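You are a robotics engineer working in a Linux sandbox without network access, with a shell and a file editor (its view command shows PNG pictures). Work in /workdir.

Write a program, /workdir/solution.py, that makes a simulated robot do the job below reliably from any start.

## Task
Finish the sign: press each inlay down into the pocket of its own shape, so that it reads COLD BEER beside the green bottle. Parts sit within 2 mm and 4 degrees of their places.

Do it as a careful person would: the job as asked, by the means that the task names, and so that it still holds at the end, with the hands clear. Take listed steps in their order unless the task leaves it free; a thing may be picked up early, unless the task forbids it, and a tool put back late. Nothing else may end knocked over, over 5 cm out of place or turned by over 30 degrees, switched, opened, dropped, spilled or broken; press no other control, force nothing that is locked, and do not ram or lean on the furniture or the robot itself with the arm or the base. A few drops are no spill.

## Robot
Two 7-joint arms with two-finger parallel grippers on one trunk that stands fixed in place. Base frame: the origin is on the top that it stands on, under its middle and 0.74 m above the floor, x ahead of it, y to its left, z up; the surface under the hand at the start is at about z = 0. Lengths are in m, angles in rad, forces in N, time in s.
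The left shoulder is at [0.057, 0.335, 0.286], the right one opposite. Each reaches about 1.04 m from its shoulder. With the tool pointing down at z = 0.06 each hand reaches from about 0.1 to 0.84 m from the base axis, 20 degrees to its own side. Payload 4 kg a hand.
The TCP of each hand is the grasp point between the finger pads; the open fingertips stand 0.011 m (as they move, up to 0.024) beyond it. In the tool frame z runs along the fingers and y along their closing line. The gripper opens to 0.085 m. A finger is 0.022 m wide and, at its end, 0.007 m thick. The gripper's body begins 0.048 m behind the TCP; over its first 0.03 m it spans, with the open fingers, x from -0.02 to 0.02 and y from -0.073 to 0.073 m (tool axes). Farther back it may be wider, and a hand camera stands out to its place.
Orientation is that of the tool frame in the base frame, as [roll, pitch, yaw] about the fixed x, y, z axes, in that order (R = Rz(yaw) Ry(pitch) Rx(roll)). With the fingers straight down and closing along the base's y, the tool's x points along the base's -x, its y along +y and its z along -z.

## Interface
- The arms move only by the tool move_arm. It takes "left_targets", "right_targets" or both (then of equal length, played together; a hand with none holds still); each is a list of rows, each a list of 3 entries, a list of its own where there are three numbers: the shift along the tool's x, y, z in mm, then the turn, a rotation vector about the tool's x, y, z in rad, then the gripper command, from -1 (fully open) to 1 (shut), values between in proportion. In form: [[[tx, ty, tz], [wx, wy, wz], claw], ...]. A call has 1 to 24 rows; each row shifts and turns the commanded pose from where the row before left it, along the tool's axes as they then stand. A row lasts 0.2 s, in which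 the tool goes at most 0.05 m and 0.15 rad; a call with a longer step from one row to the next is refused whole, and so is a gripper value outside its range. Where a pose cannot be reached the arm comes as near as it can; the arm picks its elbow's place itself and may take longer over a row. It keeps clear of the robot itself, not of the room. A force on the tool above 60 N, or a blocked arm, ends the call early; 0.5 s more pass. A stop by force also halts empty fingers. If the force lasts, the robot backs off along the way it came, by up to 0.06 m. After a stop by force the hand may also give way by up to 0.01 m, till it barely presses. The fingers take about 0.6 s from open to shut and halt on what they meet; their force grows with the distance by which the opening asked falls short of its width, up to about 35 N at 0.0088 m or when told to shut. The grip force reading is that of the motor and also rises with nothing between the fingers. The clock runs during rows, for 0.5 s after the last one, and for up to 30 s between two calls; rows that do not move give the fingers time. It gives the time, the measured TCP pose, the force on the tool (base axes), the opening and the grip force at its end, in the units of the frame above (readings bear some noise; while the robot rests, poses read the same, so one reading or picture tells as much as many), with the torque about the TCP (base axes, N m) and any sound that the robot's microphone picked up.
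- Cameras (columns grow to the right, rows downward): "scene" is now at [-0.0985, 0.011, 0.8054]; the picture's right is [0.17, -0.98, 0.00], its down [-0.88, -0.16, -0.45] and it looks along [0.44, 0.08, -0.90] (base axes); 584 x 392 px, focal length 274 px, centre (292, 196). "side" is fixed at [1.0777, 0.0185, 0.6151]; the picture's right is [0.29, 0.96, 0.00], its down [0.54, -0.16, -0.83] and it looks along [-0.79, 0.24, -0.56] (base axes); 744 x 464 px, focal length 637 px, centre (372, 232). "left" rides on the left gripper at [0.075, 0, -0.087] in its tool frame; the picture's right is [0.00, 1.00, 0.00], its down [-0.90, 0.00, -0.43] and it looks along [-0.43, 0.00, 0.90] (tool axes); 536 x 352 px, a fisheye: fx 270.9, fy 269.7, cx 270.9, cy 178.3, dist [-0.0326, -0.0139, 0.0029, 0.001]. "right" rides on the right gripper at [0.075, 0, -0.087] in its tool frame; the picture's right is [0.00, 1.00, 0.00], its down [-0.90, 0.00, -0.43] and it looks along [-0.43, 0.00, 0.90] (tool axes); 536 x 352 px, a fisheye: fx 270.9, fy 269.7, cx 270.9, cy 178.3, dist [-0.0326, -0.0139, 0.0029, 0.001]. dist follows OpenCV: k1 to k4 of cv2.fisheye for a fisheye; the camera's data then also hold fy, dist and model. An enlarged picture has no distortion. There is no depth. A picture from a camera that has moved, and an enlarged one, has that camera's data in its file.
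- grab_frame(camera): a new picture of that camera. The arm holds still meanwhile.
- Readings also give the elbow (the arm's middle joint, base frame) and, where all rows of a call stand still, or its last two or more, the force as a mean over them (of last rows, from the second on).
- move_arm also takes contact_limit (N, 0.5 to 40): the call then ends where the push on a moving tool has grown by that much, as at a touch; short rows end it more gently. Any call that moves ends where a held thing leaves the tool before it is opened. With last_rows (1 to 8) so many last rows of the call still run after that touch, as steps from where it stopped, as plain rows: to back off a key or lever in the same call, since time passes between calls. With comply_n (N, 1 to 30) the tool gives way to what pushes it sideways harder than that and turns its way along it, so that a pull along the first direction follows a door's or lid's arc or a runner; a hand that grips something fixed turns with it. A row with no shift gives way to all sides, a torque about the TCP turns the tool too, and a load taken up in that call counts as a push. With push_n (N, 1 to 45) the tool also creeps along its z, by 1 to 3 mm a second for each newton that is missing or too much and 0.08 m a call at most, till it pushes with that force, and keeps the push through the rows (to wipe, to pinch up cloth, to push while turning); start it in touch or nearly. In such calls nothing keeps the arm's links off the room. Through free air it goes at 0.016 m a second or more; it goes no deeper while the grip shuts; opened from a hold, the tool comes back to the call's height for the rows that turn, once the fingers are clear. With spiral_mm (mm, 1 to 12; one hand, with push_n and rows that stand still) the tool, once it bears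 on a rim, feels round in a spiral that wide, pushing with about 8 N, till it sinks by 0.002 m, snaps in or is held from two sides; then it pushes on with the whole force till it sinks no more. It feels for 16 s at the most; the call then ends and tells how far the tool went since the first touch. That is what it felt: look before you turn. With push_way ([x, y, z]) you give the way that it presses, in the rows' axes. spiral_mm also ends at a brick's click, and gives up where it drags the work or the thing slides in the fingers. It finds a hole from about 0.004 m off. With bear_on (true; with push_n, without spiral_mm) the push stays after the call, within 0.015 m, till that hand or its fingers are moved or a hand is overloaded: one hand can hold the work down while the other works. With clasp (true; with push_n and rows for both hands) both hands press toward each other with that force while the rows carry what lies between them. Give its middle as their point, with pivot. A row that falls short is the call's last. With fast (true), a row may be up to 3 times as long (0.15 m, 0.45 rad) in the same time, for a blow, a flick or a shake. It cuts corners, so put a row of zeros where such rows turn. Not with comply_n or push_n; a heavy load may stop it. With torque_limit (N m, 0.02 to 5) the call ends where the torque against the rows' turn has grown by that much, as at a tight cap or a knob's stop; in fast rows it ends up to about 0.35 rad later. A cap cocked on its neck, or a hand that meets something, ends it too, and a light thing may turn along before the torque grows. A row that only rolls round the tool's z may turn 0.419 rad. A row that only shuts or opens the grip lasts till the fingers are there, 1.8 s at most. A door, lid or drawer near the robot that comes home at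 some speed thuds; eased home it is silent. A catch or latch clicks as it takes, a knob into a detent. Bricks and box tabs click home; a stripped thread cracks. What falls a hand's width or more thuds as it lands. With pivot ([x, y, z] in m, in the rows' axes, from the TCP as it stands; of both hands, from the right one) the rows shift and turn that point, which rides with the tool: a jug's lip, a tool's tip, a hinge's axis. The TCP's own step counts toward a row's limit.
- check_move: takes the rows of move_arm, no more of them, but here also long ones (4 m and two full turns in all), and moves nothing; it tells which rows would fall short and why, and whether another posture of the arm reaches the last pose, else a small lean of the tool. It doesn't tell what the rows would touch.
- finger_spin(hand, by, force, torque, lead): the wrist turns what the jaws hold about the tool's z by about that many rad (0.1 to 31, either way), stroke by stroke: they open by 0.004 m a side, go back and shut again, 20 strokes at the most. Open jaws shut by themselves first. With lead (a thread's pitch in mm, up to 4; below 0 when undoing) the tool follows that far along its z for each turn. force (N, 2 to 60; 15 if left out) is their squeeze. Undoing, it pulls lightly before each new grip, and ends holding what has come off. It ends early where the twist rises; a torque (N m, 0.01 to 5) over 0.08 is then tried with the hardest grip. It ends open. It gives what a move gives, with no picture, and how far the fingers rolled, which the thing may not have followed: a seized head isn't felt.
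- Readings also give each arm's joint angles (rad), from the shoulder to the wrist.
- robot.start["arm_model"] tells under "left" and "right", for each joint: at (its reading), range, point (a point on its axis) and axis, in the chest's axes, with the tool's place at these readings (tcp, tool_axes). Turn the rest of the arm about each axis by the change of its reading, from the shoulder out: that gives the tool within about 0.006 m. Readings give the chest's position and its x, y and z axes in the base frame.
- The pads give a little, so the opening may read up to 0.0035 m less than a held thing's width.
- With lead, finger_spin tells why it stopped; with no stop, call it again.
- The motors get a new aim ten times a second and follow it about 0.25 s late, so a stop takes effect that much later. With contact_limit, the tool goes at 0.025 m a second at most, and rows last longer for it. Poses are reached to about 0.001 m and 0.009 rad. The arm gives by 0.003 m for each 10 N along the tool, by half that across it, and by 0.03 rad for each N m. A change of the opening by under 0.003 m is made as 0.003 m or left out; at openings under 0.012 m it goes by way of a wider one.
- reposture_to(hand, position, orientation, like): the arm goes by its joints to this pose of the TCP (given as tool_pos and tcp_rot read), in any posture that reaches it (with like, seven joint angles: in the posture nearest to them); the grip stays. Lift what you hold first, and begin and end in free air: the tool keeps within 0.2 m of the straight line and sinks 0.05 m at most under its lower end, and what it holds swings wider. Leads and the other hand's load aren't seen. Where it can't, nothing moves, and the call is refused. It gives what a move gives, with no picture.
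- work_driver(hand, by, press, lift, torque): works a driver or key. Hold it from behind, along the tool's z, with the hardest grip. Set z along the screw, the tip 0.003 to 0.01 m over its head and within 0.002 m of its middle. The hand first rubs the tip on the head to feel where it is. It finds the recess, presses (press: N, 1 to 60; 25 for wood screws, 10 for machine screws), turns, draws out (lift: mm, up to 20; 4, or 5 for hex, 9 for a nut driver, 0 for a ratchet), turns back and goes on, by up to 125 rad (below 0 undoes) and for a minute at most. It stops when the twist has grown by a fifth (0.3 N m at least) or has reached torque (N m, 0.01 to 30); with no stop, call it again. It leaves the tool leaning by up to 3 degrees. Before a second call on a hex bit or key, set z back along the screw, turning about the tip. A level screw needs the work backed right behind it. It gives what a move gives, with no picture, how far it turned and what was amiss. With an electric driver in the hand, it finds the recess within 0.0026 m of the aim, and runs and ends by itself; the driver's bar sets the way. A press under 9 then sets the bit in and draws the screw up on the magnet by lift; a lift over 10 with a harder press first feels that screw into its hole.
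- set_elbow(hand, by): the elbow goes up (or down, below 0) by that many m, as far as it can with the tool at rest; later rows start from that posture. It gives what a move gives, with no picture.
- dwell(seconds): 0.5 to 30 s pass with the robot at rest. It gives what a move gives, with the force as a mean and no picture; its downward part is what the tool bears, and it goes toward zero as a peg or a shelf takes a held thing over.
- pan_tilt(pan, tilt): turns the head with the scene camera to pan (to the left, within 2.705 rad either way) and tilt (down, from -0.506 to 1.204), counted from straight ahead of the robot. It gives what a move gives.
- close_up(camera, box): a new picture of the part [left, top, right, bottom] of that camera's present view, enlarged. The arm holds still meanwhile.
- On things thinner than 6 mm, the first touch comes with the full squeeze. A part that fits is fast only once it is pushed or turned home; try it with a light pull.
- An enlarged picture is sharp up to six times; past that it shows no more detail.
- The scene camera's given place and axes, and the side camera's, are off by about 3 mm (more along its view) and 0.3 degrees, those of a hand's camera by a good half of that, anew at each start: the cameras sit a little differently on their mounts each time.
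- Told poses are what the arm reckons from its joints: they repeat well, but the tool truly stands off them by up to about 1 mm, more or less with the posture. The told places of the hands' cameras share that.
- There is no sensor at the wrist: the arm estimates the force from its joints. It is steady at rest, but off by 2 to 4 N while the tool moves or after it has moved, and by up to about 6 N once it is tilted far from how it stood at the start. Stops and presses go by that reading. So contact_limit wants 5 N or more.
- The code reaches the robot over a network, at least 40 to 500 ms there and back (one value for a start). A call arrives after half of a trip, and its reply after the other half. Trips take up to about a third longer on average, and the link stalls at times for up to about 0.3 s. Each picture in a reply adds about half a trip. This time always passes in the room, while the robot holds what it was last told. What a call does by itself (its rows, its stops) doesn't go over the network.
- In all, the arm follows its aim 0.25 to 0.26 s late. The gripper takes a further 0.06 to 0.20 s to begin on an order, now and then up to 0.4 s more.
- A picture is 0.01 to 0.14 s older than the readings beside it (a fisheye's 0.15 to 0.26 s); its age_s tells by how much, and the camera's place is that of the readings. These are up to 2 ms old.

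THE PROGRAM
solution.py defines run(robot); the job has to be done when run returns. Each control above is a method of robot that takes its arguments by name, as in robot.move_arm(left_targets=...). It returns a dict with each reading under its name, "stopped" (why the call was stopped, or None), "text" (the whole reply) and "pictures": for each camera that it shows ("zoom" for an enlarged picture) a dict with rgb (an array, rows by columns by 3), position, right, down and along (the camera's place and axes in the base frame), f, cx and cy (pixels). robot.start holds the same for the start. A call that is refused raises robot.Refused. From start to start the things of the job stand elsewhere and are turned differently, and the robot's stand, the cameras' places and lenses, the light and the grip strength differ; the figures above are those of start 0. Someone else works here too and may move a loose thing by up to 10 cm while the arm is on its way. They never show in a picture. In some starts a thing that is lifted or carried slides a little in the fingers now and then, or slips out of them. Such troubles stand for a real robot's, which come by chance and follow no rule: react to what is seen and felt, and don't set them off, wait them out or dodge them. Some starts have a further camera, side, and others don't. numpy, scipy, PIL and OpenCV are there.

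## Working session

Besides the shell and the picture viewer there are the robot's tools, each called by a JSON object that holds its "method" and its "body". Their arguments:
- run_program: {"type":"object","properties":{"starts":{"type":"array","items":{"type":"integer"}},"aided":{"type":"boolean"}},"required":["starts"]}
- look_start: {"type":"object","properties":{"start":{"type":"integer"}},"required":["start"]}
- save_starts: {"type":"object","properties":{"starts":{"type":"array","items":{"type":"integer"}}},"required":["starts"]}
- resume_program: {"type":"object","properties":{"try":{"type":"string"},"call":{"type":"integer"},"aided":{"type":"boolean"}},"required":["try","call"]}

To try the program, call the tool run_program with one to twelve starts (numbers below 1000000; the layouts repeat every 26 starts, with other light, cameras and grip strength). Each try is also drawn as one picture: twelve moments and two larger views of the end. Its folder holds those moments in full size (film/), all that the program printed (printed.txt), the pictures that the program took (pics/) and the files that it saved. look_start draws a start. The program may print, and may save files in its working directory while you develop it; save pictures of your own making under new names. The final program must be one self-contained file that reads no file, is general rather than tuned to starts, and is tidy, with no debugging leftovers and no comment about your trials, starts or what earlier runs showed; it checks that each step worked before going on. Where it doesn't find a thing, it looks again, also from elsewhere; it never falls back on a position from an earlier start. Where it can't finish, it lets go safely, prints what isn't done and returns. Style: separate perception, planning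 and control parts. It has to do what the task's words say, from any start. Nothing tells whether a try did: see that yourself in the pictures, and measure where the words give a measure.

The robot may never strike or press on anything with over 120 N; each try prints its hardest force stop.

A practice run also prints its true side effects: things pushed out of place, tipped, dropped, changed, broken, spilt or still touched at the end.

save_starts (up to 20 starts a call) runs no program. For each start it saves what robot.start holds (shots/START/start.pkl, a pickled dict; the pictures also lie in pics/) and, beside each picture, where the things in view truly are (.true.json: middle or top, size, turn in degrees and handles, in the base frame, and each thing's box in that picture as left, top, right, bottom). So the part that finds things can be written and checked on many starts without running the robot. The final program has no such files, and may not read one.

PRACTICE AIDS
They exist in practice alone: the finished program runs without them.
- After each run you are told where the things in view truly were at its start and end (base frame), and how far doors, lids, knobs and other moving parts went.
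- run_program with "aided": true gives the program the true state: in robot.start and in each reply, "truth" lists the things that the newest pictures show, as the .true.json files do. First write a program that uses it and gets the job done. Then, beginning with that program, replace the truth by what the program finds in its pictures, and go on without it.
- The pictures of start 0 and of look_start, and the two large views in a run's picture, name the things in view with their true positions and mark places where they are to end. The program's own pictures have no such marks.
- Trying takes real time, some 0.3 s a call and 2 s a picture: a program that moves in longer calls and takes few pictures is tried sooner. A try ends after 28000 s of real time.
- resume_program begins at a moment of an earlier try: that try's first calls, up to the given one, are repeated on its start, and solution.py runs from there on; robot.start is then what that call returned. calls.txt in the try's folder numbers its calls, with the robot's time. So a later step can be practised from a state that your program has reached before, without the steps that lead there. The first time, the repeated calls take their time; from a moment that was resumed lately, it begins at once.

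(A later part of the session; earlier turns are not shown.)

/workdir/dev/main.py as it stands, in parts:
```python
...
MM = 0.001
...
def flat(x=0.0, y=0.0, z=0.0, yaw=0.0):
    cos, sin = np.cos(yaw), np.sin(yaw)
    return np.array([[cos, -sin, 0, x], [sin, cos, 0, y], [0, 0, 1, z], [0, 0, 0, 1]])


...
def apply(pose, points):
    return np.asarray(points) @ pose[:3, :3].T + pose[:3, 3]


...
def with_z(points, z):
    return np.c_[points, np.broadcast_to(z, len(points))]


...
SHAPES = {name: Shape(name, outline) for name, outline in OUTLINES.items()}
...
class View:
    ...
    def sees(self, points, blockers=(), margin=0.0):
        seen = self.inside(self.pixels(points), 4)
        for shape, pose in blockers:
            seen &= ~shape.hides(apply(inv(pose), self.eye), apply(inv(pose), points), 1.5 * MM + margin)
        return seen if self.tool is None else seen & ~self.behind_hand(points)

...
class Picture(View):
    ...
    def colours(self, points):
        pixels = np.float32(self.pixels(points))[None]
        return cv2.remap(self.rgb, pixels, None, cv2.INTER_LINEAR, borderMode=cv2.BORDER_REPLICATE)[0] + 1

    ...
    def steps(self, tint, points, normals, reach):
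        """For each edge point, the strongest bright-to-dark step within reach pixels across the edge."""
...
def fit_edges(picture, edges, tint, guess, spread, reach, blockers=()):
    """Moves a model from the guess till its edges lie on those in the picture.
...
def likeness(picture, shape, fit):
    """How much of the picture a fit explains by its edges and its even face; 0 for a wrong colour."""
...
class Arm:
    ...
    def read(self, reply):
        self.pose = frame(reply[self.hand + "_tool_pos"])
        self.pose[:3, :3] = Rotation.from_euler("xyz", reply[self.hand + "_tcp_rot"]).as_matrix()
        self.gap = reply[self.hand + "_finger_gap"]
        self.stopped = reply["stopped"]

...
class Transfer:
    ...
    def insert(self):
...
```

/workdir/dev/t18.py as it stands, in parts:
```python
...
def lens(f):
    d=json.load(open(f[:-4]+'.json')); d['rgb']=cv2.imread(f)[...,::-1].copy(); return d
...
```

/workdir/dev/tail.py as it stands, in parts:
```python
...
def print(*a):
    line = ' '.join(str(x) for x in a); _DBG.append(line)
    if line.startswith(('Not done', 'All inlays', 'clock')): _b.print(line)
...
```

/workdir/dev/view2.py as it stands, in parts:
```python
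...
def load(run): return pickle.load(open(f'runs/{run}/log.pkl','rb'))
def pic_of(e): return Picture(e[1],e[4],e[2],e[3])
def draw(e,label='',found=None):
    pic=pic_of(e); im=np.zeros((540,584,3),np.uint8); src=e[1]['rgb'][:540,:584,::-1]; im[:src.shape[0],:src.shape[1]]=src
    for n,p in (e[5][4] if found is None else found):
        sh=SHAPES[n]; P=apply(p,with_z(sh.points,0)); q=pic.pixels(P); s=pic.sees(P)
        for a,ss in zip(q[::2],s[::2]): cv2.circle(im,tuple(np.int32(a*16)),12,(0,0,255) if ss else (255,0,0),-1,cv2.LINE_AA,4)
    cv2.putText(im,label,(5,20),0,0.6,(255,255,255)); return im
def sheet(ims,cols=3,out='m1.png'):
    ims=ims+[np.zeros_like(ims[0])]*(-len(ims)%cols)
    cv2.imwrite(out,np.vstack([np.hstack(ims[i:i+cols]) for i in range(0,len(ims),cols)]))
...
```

```bash
cd /workdir && cat dev/tail.py; cat dev/view.py; cat dev/view2.py; cat dev/ed.py; cat dev/mk.sh; cat dev/sum.sh
```

```text
# ---- development logging ----
import pickle as _pk, time as _tm
from collections import Counter
import builtins as _b
_DBG = []
def print(*a):
    line = ' '.join(str(x) for x in a); _DBG.append(line)
    if line.startswith(('Not done', 'All inlays', 'clock')): _b.print(line)
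np.set_printoptions(precision=2, suppress=True, linewidth=200)
_LOG = []; _ST = {}
def _keep(tag, picture, *extra):
    _LOG.append((tag, picture.lens, picture.tool, picture.gap, inv(picture.told) @ picture.pose, extra))
def _mm(T): 
    t = twist(T); return np.r_[t[:3] / MM, t[3:] * 1000].round(1)
_fit_inlay = fit_inlay
def fit_inlay(picture, edges, tint, guesses, least):
    pose = _fit_inlay(picture, edges, tint, guesses, least); guess, spread = guesses[0]; shape = edges.__self__
    f = fit_edges(picture, edges, tint, guess if pose is None else pose, spread, 0.5 * MM)
    if _ST.get('quiet'): return pose
    _keep('inlay', picture, shape.name, guess, pose, spread)
    print('   fit', shape.name, None if pose is None else _mm(inv(guess) @ pose), 'sup %.2f' % f.support, '#%d' % (len(_LOG) - 1))
    return pose
_measure_pocket = measure_pocket
def measure_pocket(picture, shape, guess, blockers):
    pose = _measure_pocket(picture, shape, guess, blockers)
    f = fit_edges(picture, shape.pocket_edges, POCKET_TINT, guess if pose is None else pose, [2 * MM, 2 * MM, MM, 0.003, 0.003, 0.005], 0.5 * MM, blockers)
    _keep('pocket', picture, shape.name, guess, pose, [(s.name, p) for s, p in blockers])
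    print('   pocket', shape.name, None if pose is None else _mm(inv(guess) @ pose), 'sup %.2f' % f.support, '#%d' % (len(_LOG) - 1))
    return pose
def _show(found): return [(s.name, *(p[:3, 3] / MM).round().astype(int).tolist(), round(np.degrees(yaw_of(p))), round(float(tilt_of(p)), 2)) for s, p in found]
_find_inlays = find_inlays
def find_inlays(picture, centre, half, attitudes, spread=LOOSE_SPREAD, least_likeness=400):
    found = _find_inlays(picture, centre, half, attitudes, spread, least_likeness)
    _keep('find', picture, centre, half, attitudes, spread, [(s.name, p) for s, p in found], _ST.get('truth'))
    if half > 0.1 or not found: print('   found #%d' % (len(_LOG) - 1) if len(attitudes) == 1 else '   INSPECT #%d %s' % (len(_LOG) - 1, (centre / MM).round()), _show(found))
    return found
_solve_mount = solve_mount
def solve_mount(s):
    b, m = _solve_mount(s)
    for p, pose in s: _keep('cal', p, pose)
    print('mount', _mm(m), 'board', _mm(b), [_mm(inv(b) @ p.told @ m @ inv(p.pose) @ pose) for p, pose in s]); return b, m
_read = Arm.read
def _rd(self, reply):
    _read(self, reply); self.reply = reply; _ST['clock'] = reply.get('clock')
    extra = [l for l in reply['text'].split('\n') if l and not l.startswith(('left_', 'right_', 'chest', 'head', 'clock')) and 'joints allow' not in l and 'as much as was asked' not in l]
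    if extra: print('   !!', reply.get('clock'), extra)
Arm.read = _rd
def _wrap(cls, name, after):
    f = getattr(cls, name)
    def g(self, *a, **k):
        r = f(self, *a, **k); after(self, r, *a); return r
    setattr(cls, name, g)
def _err(t): return _mm(inv(t.pocket) @ t.arm.pose @ t.held)
_wrap(Job, 'choose', lambda s, p: p and print('PLAN t=%.0f' % _ST['clock'], p.hand, p.grasp.key, 'cost %.1f' % p.grasp.cost, 'at', (p.inlay.pose[:3, 3] / MM).round(), 'tilt %.2f' % tilt_of(p.inlay.pose), 'room %.1f' % (finger_room(p.inlay, p.grasp, s.world) / MM)))
_wrap(Arm, 'can_follow', lambda s, r, *a: r or print('   no route', s.hand))
_wrap(Transfer, 'line_up', lambda s, r: (_ST.update(t=s), print('   lined', _err(s), 'held', _mm(s.held @ s.grasp.tool))))
_wrap(Arm, 'press', lambda s, r, h: 't' in _ST and _ST['t'].held is not None and print('   press', h, _err(_ST['t']), 'F', s.reply[s.hand + '_contact_force'], 'gap', s.gap))
_cm = Arm.can_follow
_run = run
def run(robot):
    t = _tm.process_time()
    check = _ST['check'] = robot.check_move
    def loud(**k):
        r = check(**k)
        if 'short' in r['text']: print('   check:', r['text'][:300].replace('\n', ' | '))
        return r
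    close = robot.close_up
    def closeup(**k):
        r = close(**k); _ST['truth'] = r.get('truth'); return r
    try: robot.check_move = loud; robot.close_up = closeup
    except Exception as e: print(e)
    try: _run(robot)
    finally:
        _pk.dump(_LOG, open('log.pkl', 'wb')); print('clock', _ST['clock'], 'cpu %.0f' % (_tm.process_time() - t)); open('debug.txt', 'w').write('\n'.join(_DBG) + '\n')
MOST_ROUNDS = 10
import sys,pickle; sys.path.insert(0,'dev')
from main import *
np.set_printoptions(precision=2,suppress=True,linewidth=200)
def load(run): return pickle.load(open(f'runs/{run}/log.pkl','rb'))
def pic_of(e): return Picture(e[1],e[4],e[2],e[3])
def misses(pic,edges,tint,pose,blockers=(),reach=0.8*MM):
    local,normals=edges(apply(inv(pose),pic.eye)); P=apply(pose,local)
    seen=pic.sees(P,blockers)
    pixel=np.median(apply(inv(pic.pose),P)[:,2])/pic.lens['f']
    found,across,clear=pic.steps(tint,P,normals@pose[:3,:3].T,max(2,np.ceil(reach/pixel)))
    return pic.pixels(P),np.sum((found-pic.pixels(P))*across,axis=1)*pixel,clear,seen,pixel,local,normals
def draw(e,label=''):
    pic=pic_of(e); im=np.zeros((536,536,3),np.uint8); src=e[1]['rgb'][:,:536,::-1]; im[:src.shape[0],:src.shape[1]]=src
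    if e[0] in('inlay','pocket'):
        name,guess,pose=e[5][:3]; sh=SHAPES[name]
        T=guess if pose is None else pose
        if e[0]=='inlay': q,m,c,s,px,_,_=misses(pic,sh.edges,sh.tint,T)
        else: q,m,c,s,px,_,_=misses(pic,sh.pocket_edges,POCKET_TINT,T,[Part(SHAPES[n],p) for n,p in e[5][3]])
        for a,mm,cc in zip(q[s],m[s],c[s]):
            col=(255,0,255) if not cc else (0,255,0) if abs(mm)<max(.2*MM,px*.7) else (0,0,255) if mm>0 else (255,128,0)
            cv2.circle(im,tuple(np.int32(a*16)),20,col,-1,cv2.LINE_AA,4)
        label+=' '+name+(' FAIL' if pose is None else '')
    cv2.putText(im,label+' '+e[0],(5,20),0,0.6,(255,255,255)); return im
def sheet(ims,cols=3,out='m1.png'):
    ims=ims+[np.zeros_like(ims[0])]*(-len(ims)%cols)
    cv2.imwrite(out,np.vstack([np.hstack(ims[i:i+cols]) for i in range(0,len(ims),cols)]))
if __name__=='__main__':
    L=load(sys.argv[1])
    if len(sys.argv)==2: print([(i,e[0],e[5][0] if isinstance(e[5][0],str) else '') for i,e in enumerate(L)])
    else: sheet([draw(L[int(i)],i) for i in sys.argv[2:]])
import sys,pickle; sys.path.insert(0,'dev')
from main import *
np.set_printoptions(precision=2,suppress=True,linewidth=200)
def load(run): return pickle.load(open(f'runs/{run}/log.pkl','rb'))
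def pic_of(e): return Picture(e[1],e[4],e[2],e[3])
def draw(e,label='',found=None):
    pic=pic_of(e); im=np.zeros((540,584,3),np.uint8); src=e[1]['rgb'][:540,:584,::-1]; im[:src.shape[0],:src.shape[1]]=src
    for n,p in (e[5][4] if found is None else found):
        sh=SHAPES[n]; P=apply(p,with_z(sh.points,0)); q=pic.pixels(P); s=pic.sees(P)
        for a,ss in zip(q[::2],s[::2]): cv2.circle(im,tuple(np.int32(a*16)),12,(0,0,255) if ss else (255,0,0),-1,cv2.LINE_AA,4)
    cv2.putText(im,label,(5,20),0,0.6,(255,255,255)); return im
def sheet(ims,cols=3,out='m1.png'):
    ims=ims+[np.zeros_like(ims[0])]*(-len(ims)%cols)
    cv2.imwrite(out,np.vstack([np.hstack(ims[i:i+cols]) for i in range(0,len(ims),cols)]))
if __name__=='__main__':
    L=load(sys.argv[1]); sheet([draw(L[int(i)],i) for i in sys.argv[2:]])
class Ed:
    def __init__(self,path): self.path=path; self.s=open(path).read()
    def rep(self,old,new):
        assert self.s.count(old)==1,(self.s.count(old),old)
        self.s=self.s.replace(old,new)
    def between(self,a,b,new):
        assert self.s.count(a)==1,(self.s.count(a),a)
        i=self.s.index(a); j=self.s.index(b,i) if b else len(self.s)
        self.s=self.s[:i]+new+self.s[j:]
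    def save(self): open(self.path,'w').write(self.s)
#!/bin/bash
cd /workdir; cat dev/main.py dev/tail.py > solution.py; python3 -c "import solution"
#!/bin/bash
for d in runs/$1_start*; do echo "== ${d#runs/} noroute $(grep -c 'no route' $d/debug.txt) spirals $(grep -c 'first touch' $d/debug.txt) insp $(grep -c INSPECT $d/debug.txt) low: $(grep -E 'sup 0.[0-6]' $d/debug.txt | awk '{printf "%s %s %s%s; ", $1,$2,$(NF-1),$NF}')"; grep -E "^the|^drop|^no " $d/debug.txt | cut -c1-120 | uniq -c; done
```

```bash
cd /workdir && python3 dev/view2.py 015_start31 23 25 33 57 74 4
```

```text
(no output)
```

View /workdir/m1.png

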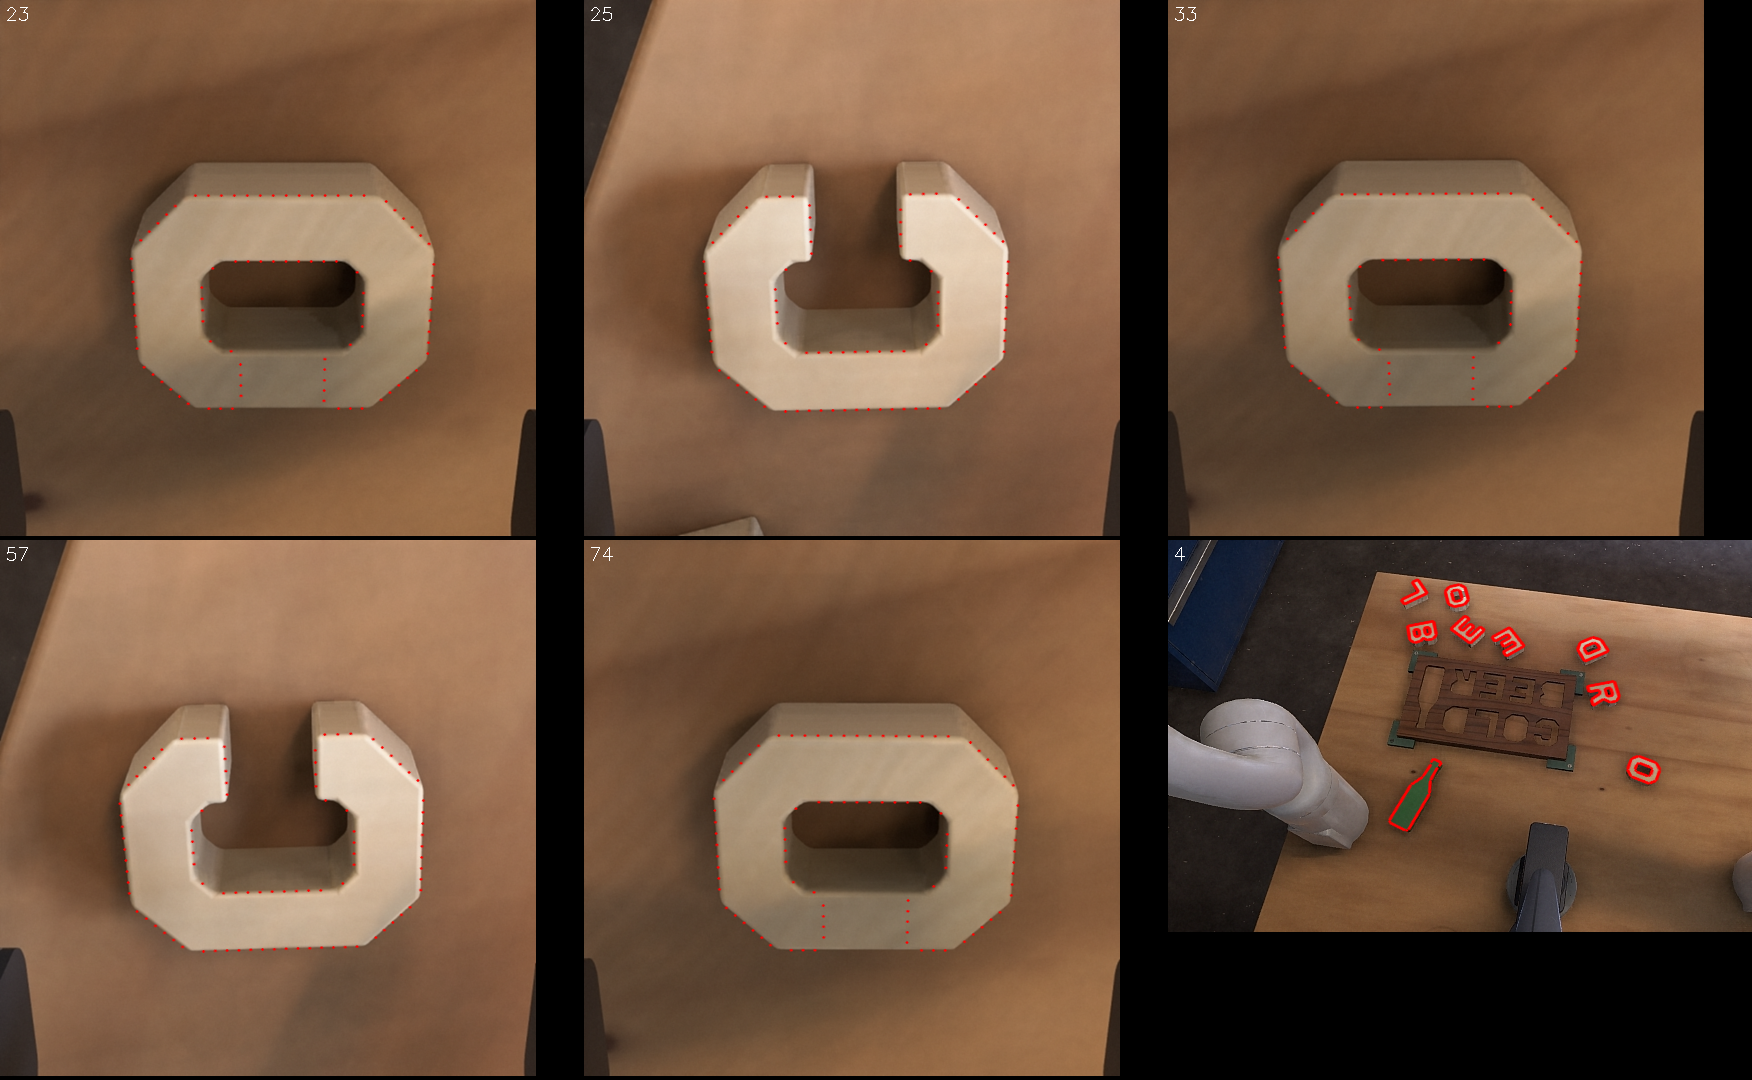

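```bash
cd /workdir && cat dev/t17.py dev/t6.py; ls runs | grep -E "^01[0-5]" | tr '\n' ' '; ls -la dev/*.pkl
```

```text
import sys,pickle,time; sys.path.insert(0,'dev')
from view2 import *
import main
def name_of(t): return 'bottle' if 'bottle' in t['name'] else t['name'][7].upper()
print({n:2*len(s.points)+1.5*len(s.face) for n,s in SHAPES.items()})
L=pickle.load(open('dev/insp.pkl','rb'))
k=int(sys.argv[1]); good=0
for i,e in list(enumerate(L))[k::2]:
    centre,half,att,spread,found,truth=e[5]
    truth=[t for t in truth if 'inlay' in t['name'] and max(abs(np.array(t['centre'][:2])-centre[:2]))<0.095]
    pic=pic_of(e)
    found=[f for f in find_inlays(pic,centre,half,leans(0.3,0.6),LOOSE_SPREAD,200) if max(abs(f.pose[:2,3]-centre[:2]))<0.085]
    hit=set()
    for sh,p in found:
        n=sh.name; fit=fit_edges(pic,sh.edges,sh.tint,p,LOOSE_SPREAD,0.5*MM)
        mid=apply(p,[[0,0,-.009]])[0]
        ok=[t for t in truth if name_of(t)==n and norm(np.array(t['centre'][:2])-mid[:2])<0.01 and t['tilt']!=90]
        hit|={id(t) for t in ok}; lk=likeness(pic,sh,fit)
        if not ok or lk<450 or abs(np.degrees(tilt_of(p))-min(ok[0]['tilt'],180-ok[0]['tilt']))>5 or abs(mid[2]-ok[0]['centre'][2])>0.004:
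            print(i,n,'TRUE tilt %d dz %d'%(ok[0]['tilt'],(mid[2]-ok[0]['centre'][2])/MM) if ok else 'false','sup %.2f'%fit.support,'like %d'%lk,'off %d'%(max(abs(p[:2,3]-centre[:2]))/MM),'tilt %d'%np.degrees(tilt_of(p)))
        else: good+=1
    for t in truth:
        if id(t) not in hit and t['tilt']!=90 and max(abs(np.array(t['centre'][:2])-centre[:2]))<0.078: print(i,'MISSED',name_of(t),t['centre'],t['tilt'])
print('good',good)
import sys,pickle,json,time,glob; sys.path.insert(0,'dev')
from main import *
np.set_printoptions(precision=2,suppress=True,linewidth=200)
reaches={'left':Reach([.06,.33,.2858]),'right':Reach([.06,-.33,.2858])}
for s in range(1,13):
    L=pickle.load(open(f'runs/007_start{s}/log.pkl','rb'))
    w=World(); w.board=flat(.285,.13,.018,np.pi/2)
    pic=Picture(L['all'],np.eye(4)); t=time.time()
    F=find_inlays(pic,np.array([.285,.13,.018]),.42,leans(),FLAT_SPREAD); t=time.time()-t
    for th in L['truth']:
        if 'inlay' in th['name']:
            n='bottle' if 'bottle' in th['name'] else th['name'][7].upper()
            w.loose.append(Part(SHAPES[n],flat(*th['centre'][:2],.018,np.radians(th['yaw']))))
    ok=sum(any(f.shape is i.shape and near(nearest_twin(i.shape,f.pose,i.pose),i.pose,.012,.05) for f in F) for i in w.loose)
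    out=[];act=None; t2=time.time()
    while w.loose:
        P=rank_plans(w,reaches,act,Counter())
        if not P: out.append('STUCK'); break
        p=P[0]; act=p.hand
        out.append('%s%s%d/%.1f/%d'%(p.inlay.shape.name[0],p.hand[0],p.grasp.key[1],p.grasp.cost-1.5*p.grasp.key[1],finger_room(p.inlay,p.grasp,w)/MM))
        w.forget(p.inlay.pose); w.filled.add(p.pocket)
    print(s,len(F),ok,'%.1f %.1f'%(t,time.time()-t2),' '.join(out))
010_start0 010_start2 010_start3 010_start4 010_start5 010_start6 011_start2 012_start7 012_start8 012_start9 013_start7 013_start8 014_start26 014_start27 014_start28 014_start29 014_start33 014_start34 014_start35 014_start36 014_start37 014_start38 015_start30 015_start31 015_start32 015_start37 015_start52 015_start53 015_start54 015_start55 015_start56 015_start57 015_start58 015_start59 -rw-r--r-- 1 agent agent 535245026 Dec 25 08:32 dev/all.pkl
-rw-r--r-- 1 agent agent      1775 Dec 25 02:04 dev/ba.pkl
-rw-r--r-- 1 agent agent 116228614 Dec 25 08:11 dev/insp.pkl
```

```bash
cd /workdir && cat > dev/t22.py <<'E'
# features of all readings on the approach pictures
import sys,pickle,glob,time; sys.path.insert(0,'dev')
from view2 import *
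def features(pic,shape,fit):
    pose=fit.pose
    face=pic.colours(apply(pose,shape.face)); colour=np.median(face,axis=0)
    even=np.mean(norm(face-colour,axis=1)<0.18*norm(colour))
    out=dict(sup=fit.support,even=even,like=likeness(pic,shape,fit))
    for d in (2,3,4):
        # local evenness
        dd=np.linalg.norm(shape.face[:,None]-shape.face[None],axis=-1)<d*MM+1e-5
        diff=norm(face[:,None]-face[None],axis=-1)/norm(colour)
        out['loc%d'%d]=np.where(dd,diff,0).max(axis=1)
    P=apply(pose,with_z(shape.points,0)); N=with_z(shape.normals,0)@pose[:3,:3].T
    seen=pic.sees(P)
    pixel=np.median(apply(inv(pic.pose),P)[:,2])/pic.lens['f']
    found,across,clear=pic.steps(shape.tint,P,N,max(2,np.ceil(1.5*MM/pixel)))
    out['all']=np.mean(clear[seen]) if seen.any() else 0
    a=pic.colours(P-N*1.5*MM)@shape.tint; b=pic.colours(P+N*2*MM)@shape.tint
    out['con']=((a-b)/np.maximum(abs(a),20))[seen]
    return out
k=int(sys.argv[1]); res=[]
for run in sorted(glob.glob('runs/01[45]_*'))[k::2]:
    L=load(run[5:])
    for i,e in enumerate(L):
        if e[0]!='find' or e[5][1]>0.1 or len(e[5][2])>1 or not e[5][4]: continue
        centre,half,att,spread,found,_=e[5]; pic=pic_of(e)
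        n,p=min(found,key=lambda f:norm(f[1][:2,3]-centre[:2]))
        if n=='bottle' or norm(p[:2,3]-centre[:2])>0.02: continue
        if run.endswith('015_start31') and n=='C' and p[1,3]<0: n='O'
        R=[]
        for sh in SHAPES.values():
            if sh.green: continue
            for flip in (0,np.pi):
                fit=fit_edges(pic,sh.edges,sh.tint,p@flat(yaw=flip),spread,3*MM)
                R.append((sh.name,flip,features(pic,sh,fit)))
        res.append((run[5:],i,n,R))
pickle.dump(res,open(f'dev/feat{k}.pkl','wb')); print(len(res))
E
time (python3 dev/t22.py 0 & python3 dev/t22.py 1; wait)
```

```text
85
104
real	0m52.328s
user	1m36.550s
sys	0m0.531s
```

```bash
cd /workdir && cat > dev/t23.py <<'E'
import sys,pickle; sys.path.insert(0,'dev')
from main import *
D=pickle.load(open('dev/feat0.pkl','rb'))+pickle.load(open('dev/feat1.pkl','rb'))
def ev(name,f):
    M=[]
    for run,i,n,R in D:
        sc=[(f(SHAPES[m],x) if x['like'] else 0,m) for m,fl,x in R]
        good=max(s for s,m in sc if m==n); bad=max((s,m) for s,m in sc if m!=n)
        M.append((good-bad[0],n,bad[1],run[4:],i,good))
    M.sort(); print(name,'min good %d'%min(m[5] for m in M),' | '.join('%d %s>%s %s#%d'%m[:5] for m in M[:7]),'median %d'%M[len(M)//2][0])
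P=lambda s:len(s.points); F=lambda s:len(s.face)
print({n:(P(s),F(s)) for n,s in SHAPES.items()})
ev('now',lambda s,x:x['like'])
for d in (2,3):
  for t in (0.06,0.09,0.12):
    ev(f'loc{d} {t}',lambda s,x:P(s)*(5*x['sup']-3)+F(s)*(3*np.mean(x[f'loc{d}']<t)-1.5))
    ev(f'  +all',lambda s,x:P(s)*(5*min(x['sup'],x['all'])-3)+F(s)*(3*np.mean(x[f'loc{d}']<t)-1.5))
ev('all',lambda s,x:P(s)*(5*min(x['sup'],x['all'])-3)+F(s)*(3*x['even']-1.5))
ev('mix',lambda s,x:P(s)*(5*min(x['sup'],x['all'])-3)+F(s)*(1.5*x['even']+1.5*np.mean(x['loc2']<.09)-1.5))
E
python3 dev/t23.py
```

```text
{'C': (182, 200), 'O': (196, 236), 'L': (160, 180), 'D': (216, 248), 'B': (232, 287), 'E': (244, 236), 'R': (223, 256), 'bottle': (261, 712)}
now min good 504 -44 O>C start31#92 | -32 O>C start31#74 | -32 O>C start31#77 | -31 O>C start31#83 | -31 O>C start31#89 | -29 O>C start31#95 | -18 O>C start31#23 median 336
loc2 0.06 min good 479 11 O>C start52#29 | 47 C>O start59#32 | 58 O>C start31#80 | 64 O>C start31#86 | 69 C>O start54#30 | 71 O>C start31#23 | 72 C>O start29#35 median 324
  +all min good 479 47 C>O start59#32 | 69 C>O start54#30 | 69 C>O start53#30 | 72 C>O start29#35 | 73 C>O start57#57 | 76 C>O start28#29 | 81 C>O start27#30 median 327
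loc2 0.09 min good 504 11 O>C start52#29 | 47 C>O start59#32 | 68 O>C start31#23 | 69 C>O start54#30 | 72 C>O start29#35 | 73 C>O start57#57 | 74 C>O start53#30 median 321
  +all min good 504 47 C>O start59#32 | 69 C>O start54#30 | 69 C>O start53#30 | 72 C>O start29#35 | 73 C>O start57#57 | 76 C>O start28#29 | 78 C>O start35#38 median 325
loc2 0.12 min good 504 11 O>C start52#29 | 47 C>O start59#32 | 69 C>O start54#30 | 71 O>C start31#23 | 72 C>O start29#35 | 73 C>O start57#57 | 74 C>O start53#30 median 321
  +all min good 504 47 C>O start59#32 | 69 C>O start54#30 | 69 C>O start53#30 | 72 C>O start29#35 | 73 C>O start57#57 | 76 C>O start28#29 | 78 C>O start35#38 median 322
loc3 0.06 min good 470 11 O>C start52#29 | 31 O>C start31#80 | 46 O>C start31#86 | 47 C>O start59#32 | 52 O>C start28#23 | 59 O>C start31#23 | 69 C>O start54#30 median 339
  +all min good 470 47 C>O start59#32 | 69 C>O start54#30 | 69 C>O start53#30 | 72 C>O start29#35 | 73 C>O start57#57 | 76 C>O start28#29 | 81 C>O start27#30 median 343
loc3 0.09 min good 500 11 O>C start52#29 | 47 C>O start59#32 | 67 O>C start31#86 | 68 O>C start31#23 | 69 C>O start54#30 | 70 O>C start31#80 | 72 C>O start29#35 median 339
  +all min good 500 47 C>O start59#32 | 69 C>O start54#30 | 69 C>O start53#30 | 72 C>O start29#35 | 73 C>O start57#57 | 76 C>O start28#29 | 78 C>O start35#38 median 340
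loc3 0.12 min good 504 11 O>C start52#29 | 47 C>O start59#32 | 69 C>O start54#30 | 70 O>C start31#89 | 71 O>C start31#23 | 72 C>O start29#35 | 73 C>O start57#57 median 336
  +all min good 504 47 C>O start59#32 | 69 C>O start54#30 | 69 C>O start53#30 | 72 C>O start29#35 | 73 C>O start57#57 | 76 C>O start28#29 | 78 C>O start35#38 median 340
all min good 504 46 O>C start31#92 | 52 O>C start31#83 | 52 O>C start31#89 | 58 O>C start31#74 | 58 O>C start31#77 | 61 O>C start31#95 | 65 O>C start31#23 median 336
mix min good 504 65 C>O start59#32 | 87 C>O start54#30 | 87 C>O start53#30 | 90 C>O start29#35 | 91 C>O start57#57 | 91 O>C start52#29 | 94 C>O start28#29 median 331
```

```bash
cd /workdir && cat >> dev/t23.py <<'E'
print()
for run,i,n,R in D:
    if n in 'CO' and (run[4:],i) in [('start59',32),('start54',30),('start52',29),('start31',23),('start31',25),('start29',35),('start28',23)]:
        print(run,i,n,[(m,int(fl),'%.2f %.2f even %.2f loc %.2f'%(x['sup'],x['all'],x['even'],np.mean(x['loc2']<.09))) for m,fl,x in R if m in 'CO'])
E
python3 dev/t23.py | tail -8; python3 - <<'E'
import sys; sys.path.insert(0,'dev')
from view2 import *
ims=[]
for r,i in [('015_start59',32),('015_start54',30),('015_start52',29),('014_start29',35),('014_start28',23),('015_start57',57)]:
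    ims.append(draw(load(r)[i],r))
sheet(ims)
E
```

```text
014_start28 23 O [('C', 0, '1.00 0.96 even 1.00 loc 1.00'), ('C', 3, '1.00 0.93 even 1.00 loc 1.00'), ('O', 0, '1.00 1.00 even 1.00 loc 1.00'), ('O', 3, '1.00 1.00 even 1.00 loc 1.00')]
015_start52 29 O [('C', 0, '0.99 0.90 even 1.00 loc 1.00'), ('C', 3, '0.91 0.91 even 1.00 loc 1.00'), ('O', 0, '0.92 1.00 even 1.00 loc 1.00'), ('O', 3, '0.92 1.00 even 1.00 loc 1.00')]
015_start54 30 C [('C', 0, '1.00 1.00 even 1.00 loc 1.00'), ('C', 3, '0.87 0.86 even 0.86 loc 0.92'), ('O', 0, '0.89 0.94 even 0.88 loc 0.93'), ('O', 3, '0.89 0.94 even 0.88 loc 0.93')]
014_start29 35 C [('C', 0, '0.82 1.00 even 1.00 loc 1.00'), ('C', 3, '0.77 0.86 even 0.86 loc 0.92'), ('O', 0, '0.73 0.94 even 0.88 loc 0.93'), ('O', 3, '0.73 0.94 even 0.88 loc 0.93')]
015_start31 23 O [('C', 0, '0.99 0.90 even 0.82 loc 0.98'), ('C', 3, '0.98 0.90 even 0.62 loc 0.97'), ('O', 0, '0.98 1.00 even 0.72 loc 0.98'), ('O', 3, '0.98 1.00 even 0.72 loc 0.98')]
015_start31 25 C [('C', 0, '0.99 1.00 even 0.98 loc 1.00'), ('C', 3, '0.80 0.76 even 0.83 loc 0.90'), ('O', 0, '0.84 0.87 even 0.83 loc 0.92'), ('O', 3, '0.84 0.87 even 0.83 loc 0.92')]
015_start59 32 C [('C', 0, '1.00 1.00 even 1.00 loc 1.00'), ('C', 3, '0.90 0.88 even 0.86 loc 0.92'), ('O', 0, '0.92 0.95 even 0.88 loc 0.93'), ('O', 3, '0.92 0.95 even 0.88 loc 0.93')]
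```

View /workdir/m1.png

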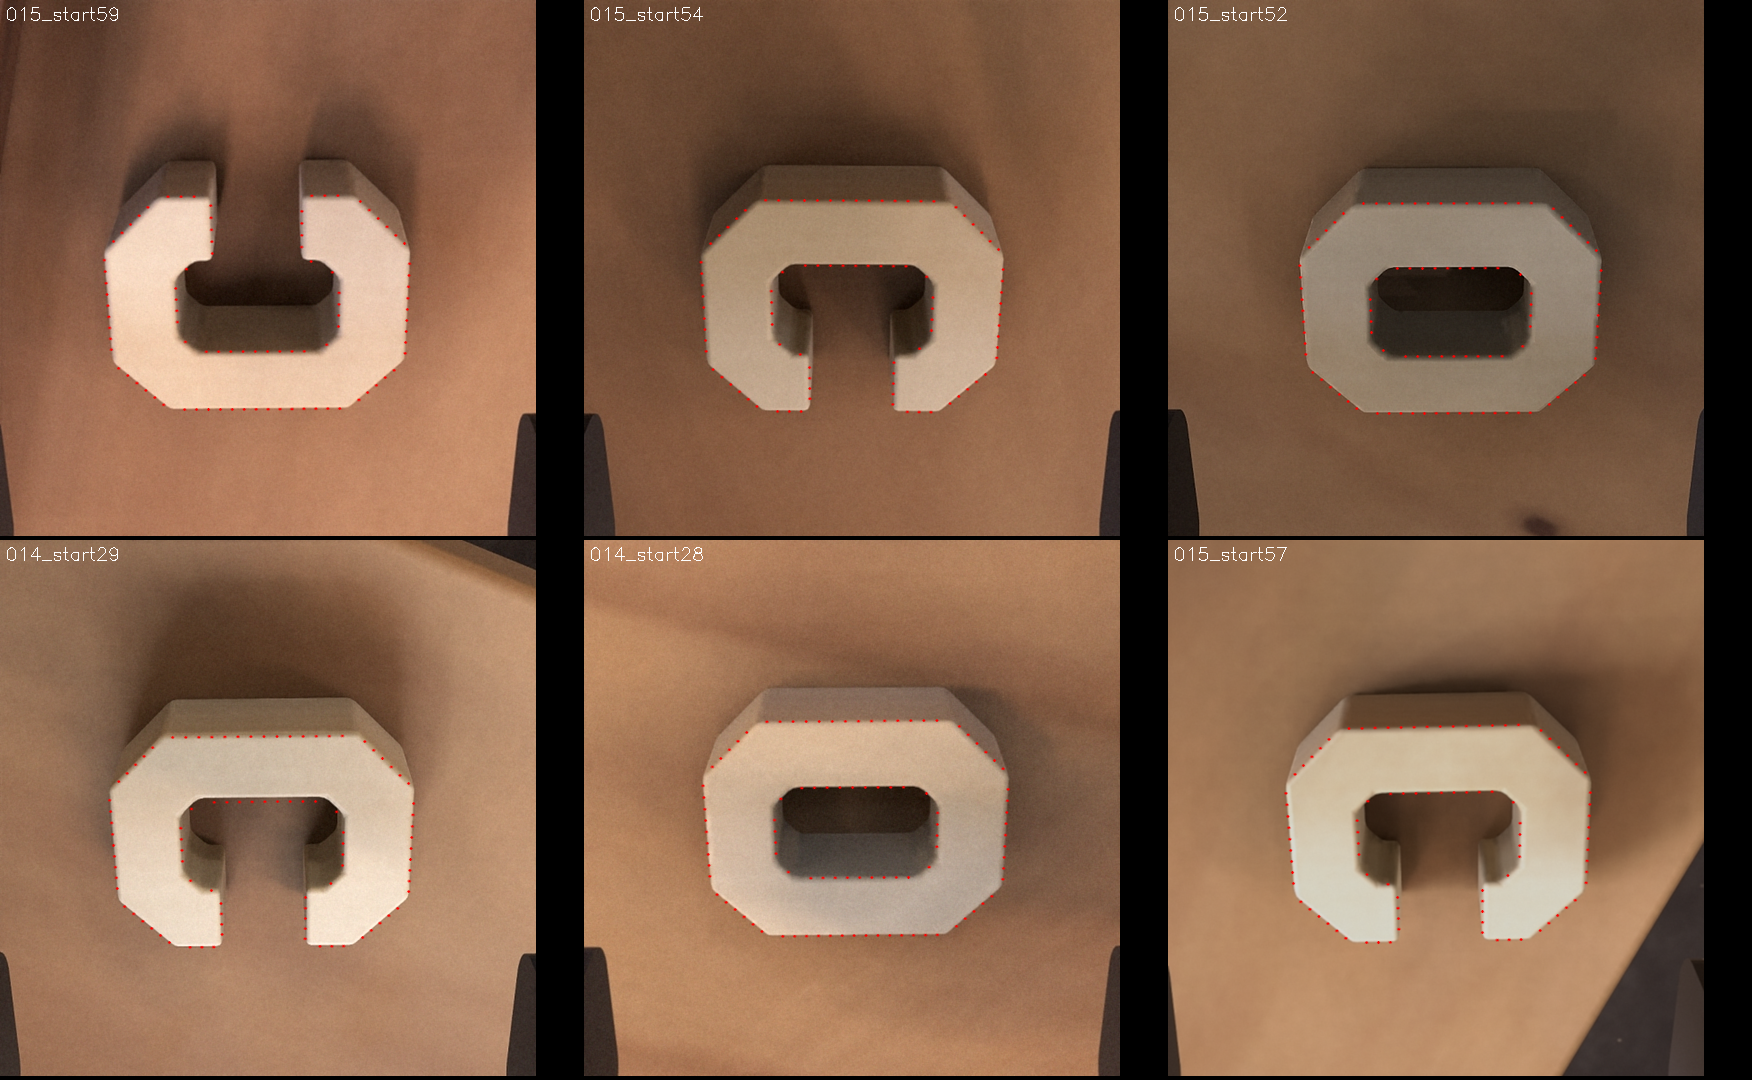

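```bash
cd /workdir && cat > dev/t23b.py <<'E'
exec(open('dev/t23.py').read().split("ev('now'")[0])
for t in (0.03,0.05,0.08,0.12):
    ev(f'con {t}',lambda s,x:P(s)*(5*np.mean(x['con']>t)-3)+F(s)*(3*x['even']-1.5))
    ev(f'con+sup {t}',lambda s,x:P(s)*(2*x['sup']+3*np.mean(x['con']>t)-3)+F(s)*(3*x['even']-1.5))
    ev(f'con+sup, mix {t}',lambda s,x:P(s)*(2*x['sup']+4*np.mean(x['con']>t)-4)+F(s)*(1.5*x['even']+1.5*np.mean(x['loc2']<.09)-1.5))
    ev(f'con+sup, 2even {t}',lambda s,x:P(s)*(3*x['sup']+5*np.mean(x['con']>t)-6)+F(s)*(2*x['even']-.5))
E
python3 dev/t23b.py
```

```text
{'C': (182, 200), 'O': (196, 236), 'L': (160, 180), 'D': (216, 248), 'B': (232, 287), 'E': (244, 236), 'R': (223, 256), 'bottle': (261, 712)}
con 0.03 min good 527 11 O>C start31#92 | 18 O>C start31#83 | 19 O>D start31#95 | 23 O>C start31#74 | 23 O>C start31#77 | 23 O>D start31#89 | 26 O>D start36#23 median 249
con+sup 0.03 min good 524 -10 O>C start31#92 | -1 O>C start31#83 | 1 O>C start31#74 | 1 O>C start31#77 | 13 O>C start31#95 | 13 O>C start31#89 | 17 O>C start31#23 median 301
con+sup, mix 0.03 min good 557 56 C>O start59#32 | 63 O>C start31#92 | 65 O>C start31#83 | 69 O>C start31#74 | 69 O>C start31#77 | 69 C>O start56#45 | 71 O>C start31#23 median 332
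con+sup, 2even 0.03 min good 547 53 O>C start31#92 | 56 O>C start31#83 | 61 O>C start31#74 | 61 O>C start31#77 | 65 O>C start31#23 | 73 C>O start59#32 | 77 O>C start31#95 median 390
con 0.05 min good 527 23 O>D start31#89 | 25 O>D start31#95 | 26 O>D start36#23 | 29 O>D start56#27 | 32 O>D start54#18 | 32 O>D start31#33 | 35 O>D start58#36 median 264
con+sup 0.05 min good 524 4 O>C start31#92 | 10 O>C start31#83 | 13 O>C start31#77 | 16 O>C start31#74 | 16 O>C start31#89 | 22 O>C start31#95 | 38 O>C start31#23 median 308
con+sup, mix 0.05 min good 542 60 C>O start59#32 | 77 C>O start56#45 | 81 O>C start31#83 | 82 C>O start57#57 | 83 O>C start31#92 | 83 C>O start53#30 | 85 O>C start31#77 median 343
con+sup, 2even 0.05 min good 530 76 O>C start31#83 | 78 C>O start59#32 | 78 O>C start31#92 | 81 O>C start31#77 | 86 O>C start31#74 | 86 O>C start31#89 | 93 O>C start31#95 median 400
con 0.08 min good 475 26 O>D start36#23 | 28 O>D start31#89 | 29 O>D start56#27 | 29 O>D start31#95 | 32 O>D start54#18 | 32 O>D start31#33 | 38 O>D start57#23 median 279
con+sup 0.08 min good 521 10 O>C start31#92 | 22 O>C start31#74 | 22 O>C start31#77 | 22 O>C start31#83 | 22 O>C start31#89 | 25 O>C start31#95 | 41 O>C start31#23 median 316
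con+sup, mix 0.08 min good 498 64 C>O start59#32 | 82 C>O start57#57 | 83 C>O start53#30 | 85 C>O start56#45 | 85 C>O start35#38 | 85 C>O start54#30 | 90 C>O start37#35 median 353
con+sup, 2even 0.08 min good 475 83 C>O start59#32 | 88 O>C start31#92 | 96 O>C start31#74 | 96 O>C start31#77 | 96 O>C start31#83 | 96 O>C start31#89 | 98 O>C start31#95 median 416
con 0.12 min good 455 26 O>D start36#23 | 29 O>D start56#27 | 29 O>D start31#95 | 32 O>D start31#33 | 32 O>D start31#89 | 38 O>D start57#23 | 41 O>D start54#18 median 294
con+sup 0.12 min good 509 10 O>C start31#92 | 22 O>C start31#74 | 22 O>C start31#77 | 22 O>C start31#83 | 22 O>C start31#89 | 25 O>C start31#95 | 41 O>C start31#23 median 325
con+sup, mix 0.12 min good 482 68 C>O start59#32 | 86 C>O start57#57 | 89 C>O start35#38 | 91 O>C start31#92 | 91 C>O start53#30 | 91 C>O start34#47 | 91 C>O start26#35 median 363
con+sup, 2even 0.12 min good 455 88 C>O start59#32 | 88 O>C start31#92 | 96 O>C start31#74 | 96 O>C start31#77 | 96 O>C start31#83 | 96 O>C start31#89 | 98 O>C start31#95 median 427
```

```bash
cd /workdir && cat > dev/t24.py <<'E'
import sys,pickle,glob,time; sys.path.insert(0,'dev')
from view2 import *
def dip(picture,pose):
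    strip=np.array([(13.5,y,0) for y in range(-10,11)])*MM
    b=picture.colours(apply(pose,strip))@SHAPES['C'].tint
    return 1-b[5:-5].min()/min(b[0],b[-1])
out={}
for run in sorted(glob.glob('runs/01[45]_*')):
    L=load(run[5:])
    for i,e in enumerate(L):
        if e[0]!='find': continue
        centre,half,att,spread,found,_=e[5]; pic=pic_of(e)
        kind='close' if half<0.1 else 'head' if half>0.3 else 'insp'
        for n,p in found:
            if n in 'CO':
                d=[dip(pic,p),dip(pic,p@flat(yaw=np.pi))]
                out.setdefault((kind,n),[]).append((round(float(max(d)),2),round(float(min(d)),2),run[14:],i))
for k,v in out.items():
    v.sort(); print(k,len(v),v[:4],'...',[x[0] for x in v[4:-6:3]],v[-6:])
L=pickle.load(open('dev/insp.pkl','rb'))
R=[]
for i,e in enumerate(L):
    centre,half,att,spread,found,truth=e[5]; pic=pic_of(e)
    for n,p in found:
        if n in 'CO':
            t=min([t for t in truth if 'inlay' in t['name']],key=lambda t:norm(np.array(t['centre'][:2])-p[:2,3]))
            if norm(np.array(t['centre'][:2])-p[:2,3])<0.012: R.append((t['name'][7],n,round(float(max(dip(pic,p),dip(pic,p@flat(yaw=np.pi)))),2)))
print(sorted(R))
E
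python3 dev/t24.py
```

```text
('head', 'O') 70 [(-0.02, -0.04, '58', 35), (-0.02, -0.03, '58', 4), (-0.02, -0.03, '59', 13), (-0.02, -0.02, '59', 4)] ... [-0.01, -0.01, 0.0, -0.0, 0.0, -0.0, -0.0, -0.0, -0.0, 0.01, 0.01, 0.01, 0.01, 0.02, 0.02, 0.02, 0.02, 0.02, 0.03, 0.03] [(0.04, 0.01, '31', 79), (0.04, 0.02, '55', 59), (0.38, 0.0, '31', 4), (0.39, 0.01, '31', 44), (0.41, -0.01, '57', 4), (0.41, 0.0, '57', 25)]
('head', 'C') 62 [(0.38, -0.01, '57', 56), (0.46, 0.01, '56', 4), (0.47, 0.0, '56', 25), (0.51, -0.01, '32', 4)] ... [0.52, 0.54, 0.61, 0.62, 0.63, 0.65, 0.69, 0.72, 0.75, 0.76, 0.77, 0.77, 0.77, 0.77, 0.78, 0.78, 0.78, 0.79] [(0.79, 0.01, '54', 60), (0.81, -0.01, '29', 59), (0.83, 0.0, '52', 49), (0.84, -0.02, '52', 63), (0.84, -0.01, '54', 4), (0.84, -0.01, '54', 5)]
('close', 'O') 21 [(-0.04, -0.05, '59', 26), (-0.04, -0.04, '55', 29), (-0.01, -0.03, '32', 26), (-0.01, -0.03, '37', 29)] ... [-0.01, -0.01, 0.0, 0.02] [(0.02, 0.0, '34', 35), (0.02, 0.01, '36', 23), (0.03, -0.0, '56', 27), (0.03, 0.01, '52', 29), (0.03, 0.02, '28', 23), (0.04, -0.01, '26', 29)]
('close', 'C') 33 [(0.0, -0.02, '31', 95), (0.0, -0.01, '31', 86), (0.01, -0.05, '31', 83), (0.01, -0.03, '31', 92)] ... [0.01, 0.02, 0.42, 0.46, 0.51, 0.55, 0.62, 0.7] [(0.78, 0.02, '30', 47), (0.79, -0.03, '38', 32), (0.81, 0.01, '56', 45), (0.84, 0.01, '31', 25), (0.87, -0.01, '31', 59), (0.87, -0.0, '31', 57)]
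('insp', 'C') 2 [(0.86, -0.01, '27', 5), (0.88, 0.0, '53', 5)] ... [] [(0.86, -0.01, '27', 5), (0.88, 0.0, '53', 5)]
[('c', 'C', 0.67), ('c', 'C', 0.73), ('c', 'C', 0.74), ('c', 'C', 0.74), ('c', 'C', 0.75), ('c', 'C', 0.75), ('c', 'C', 0.76), ('c', 'C', 0.76), ('c', 'C', 0.76), ('c', 'C', 0.77), ('c', 'C', 0.78), ('c', 'C', 0.82), ('c', 'C', 0.83), ('c', 'C', 0.83), ('c', 'C', 0.84), ('c', 'C', 0.84), ('c', 'C', 0.84), ('c', 'C', 0.85), ('c', 'C', 0.85), ('c', 'C', 0.86), ('c', 'C', 0.86), ('c', 'C', 0.88), ('d', 'O', 0.01), ('d', 'O', 0.08), ('o', 'C', 0.14), ('o', 'O', -0.01), ('o', 'O', -0.01), ('o', 'O', -0.01), ('o', 'O', -0.01), ('o', 'O', 0.0), ('o', 'O', 0.0), ('o', 'O', 0.0), ('o', 'O', 0.0), ('o', 'O', 0.0), ('o', 'O', 0.0), ('o', 'O', -0.0), ('o', 'O', -0.0), ('o', 'O', -0.0), ('o', 'O', 0.0), ('o', 'O', -0.0), ('o', 'O', 0.0), ('o', 'O', -0.0), ('o', 'O', 0.0), ('o', 'O', 0.0), ('o', 'O', -0.0), ('o', 'O', 0.01), ('o', 'O', 0.01), ('o', 'O', 0.01), ('o', 'O', 0.01), ('o', 'O', 0.01), ('o', 'O', 0.01), ('o', 'O', 0.01), ('o', 'O', 0.01), ('o', 'O', 0.01), ('o', 'O', 0.01), ('o', 'O', 0.01), ('o', 'O', 0.01), ('o', 'O', 0.01), ('o', 'O', 0.02), ('o', 'O', 0.02), ('o', 'O', 0.02), ('o', 'O', 0.02), ('o', 'O', 0.03), ('o', 'O', 0.04), ('o', 'O', 0.38)]
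```

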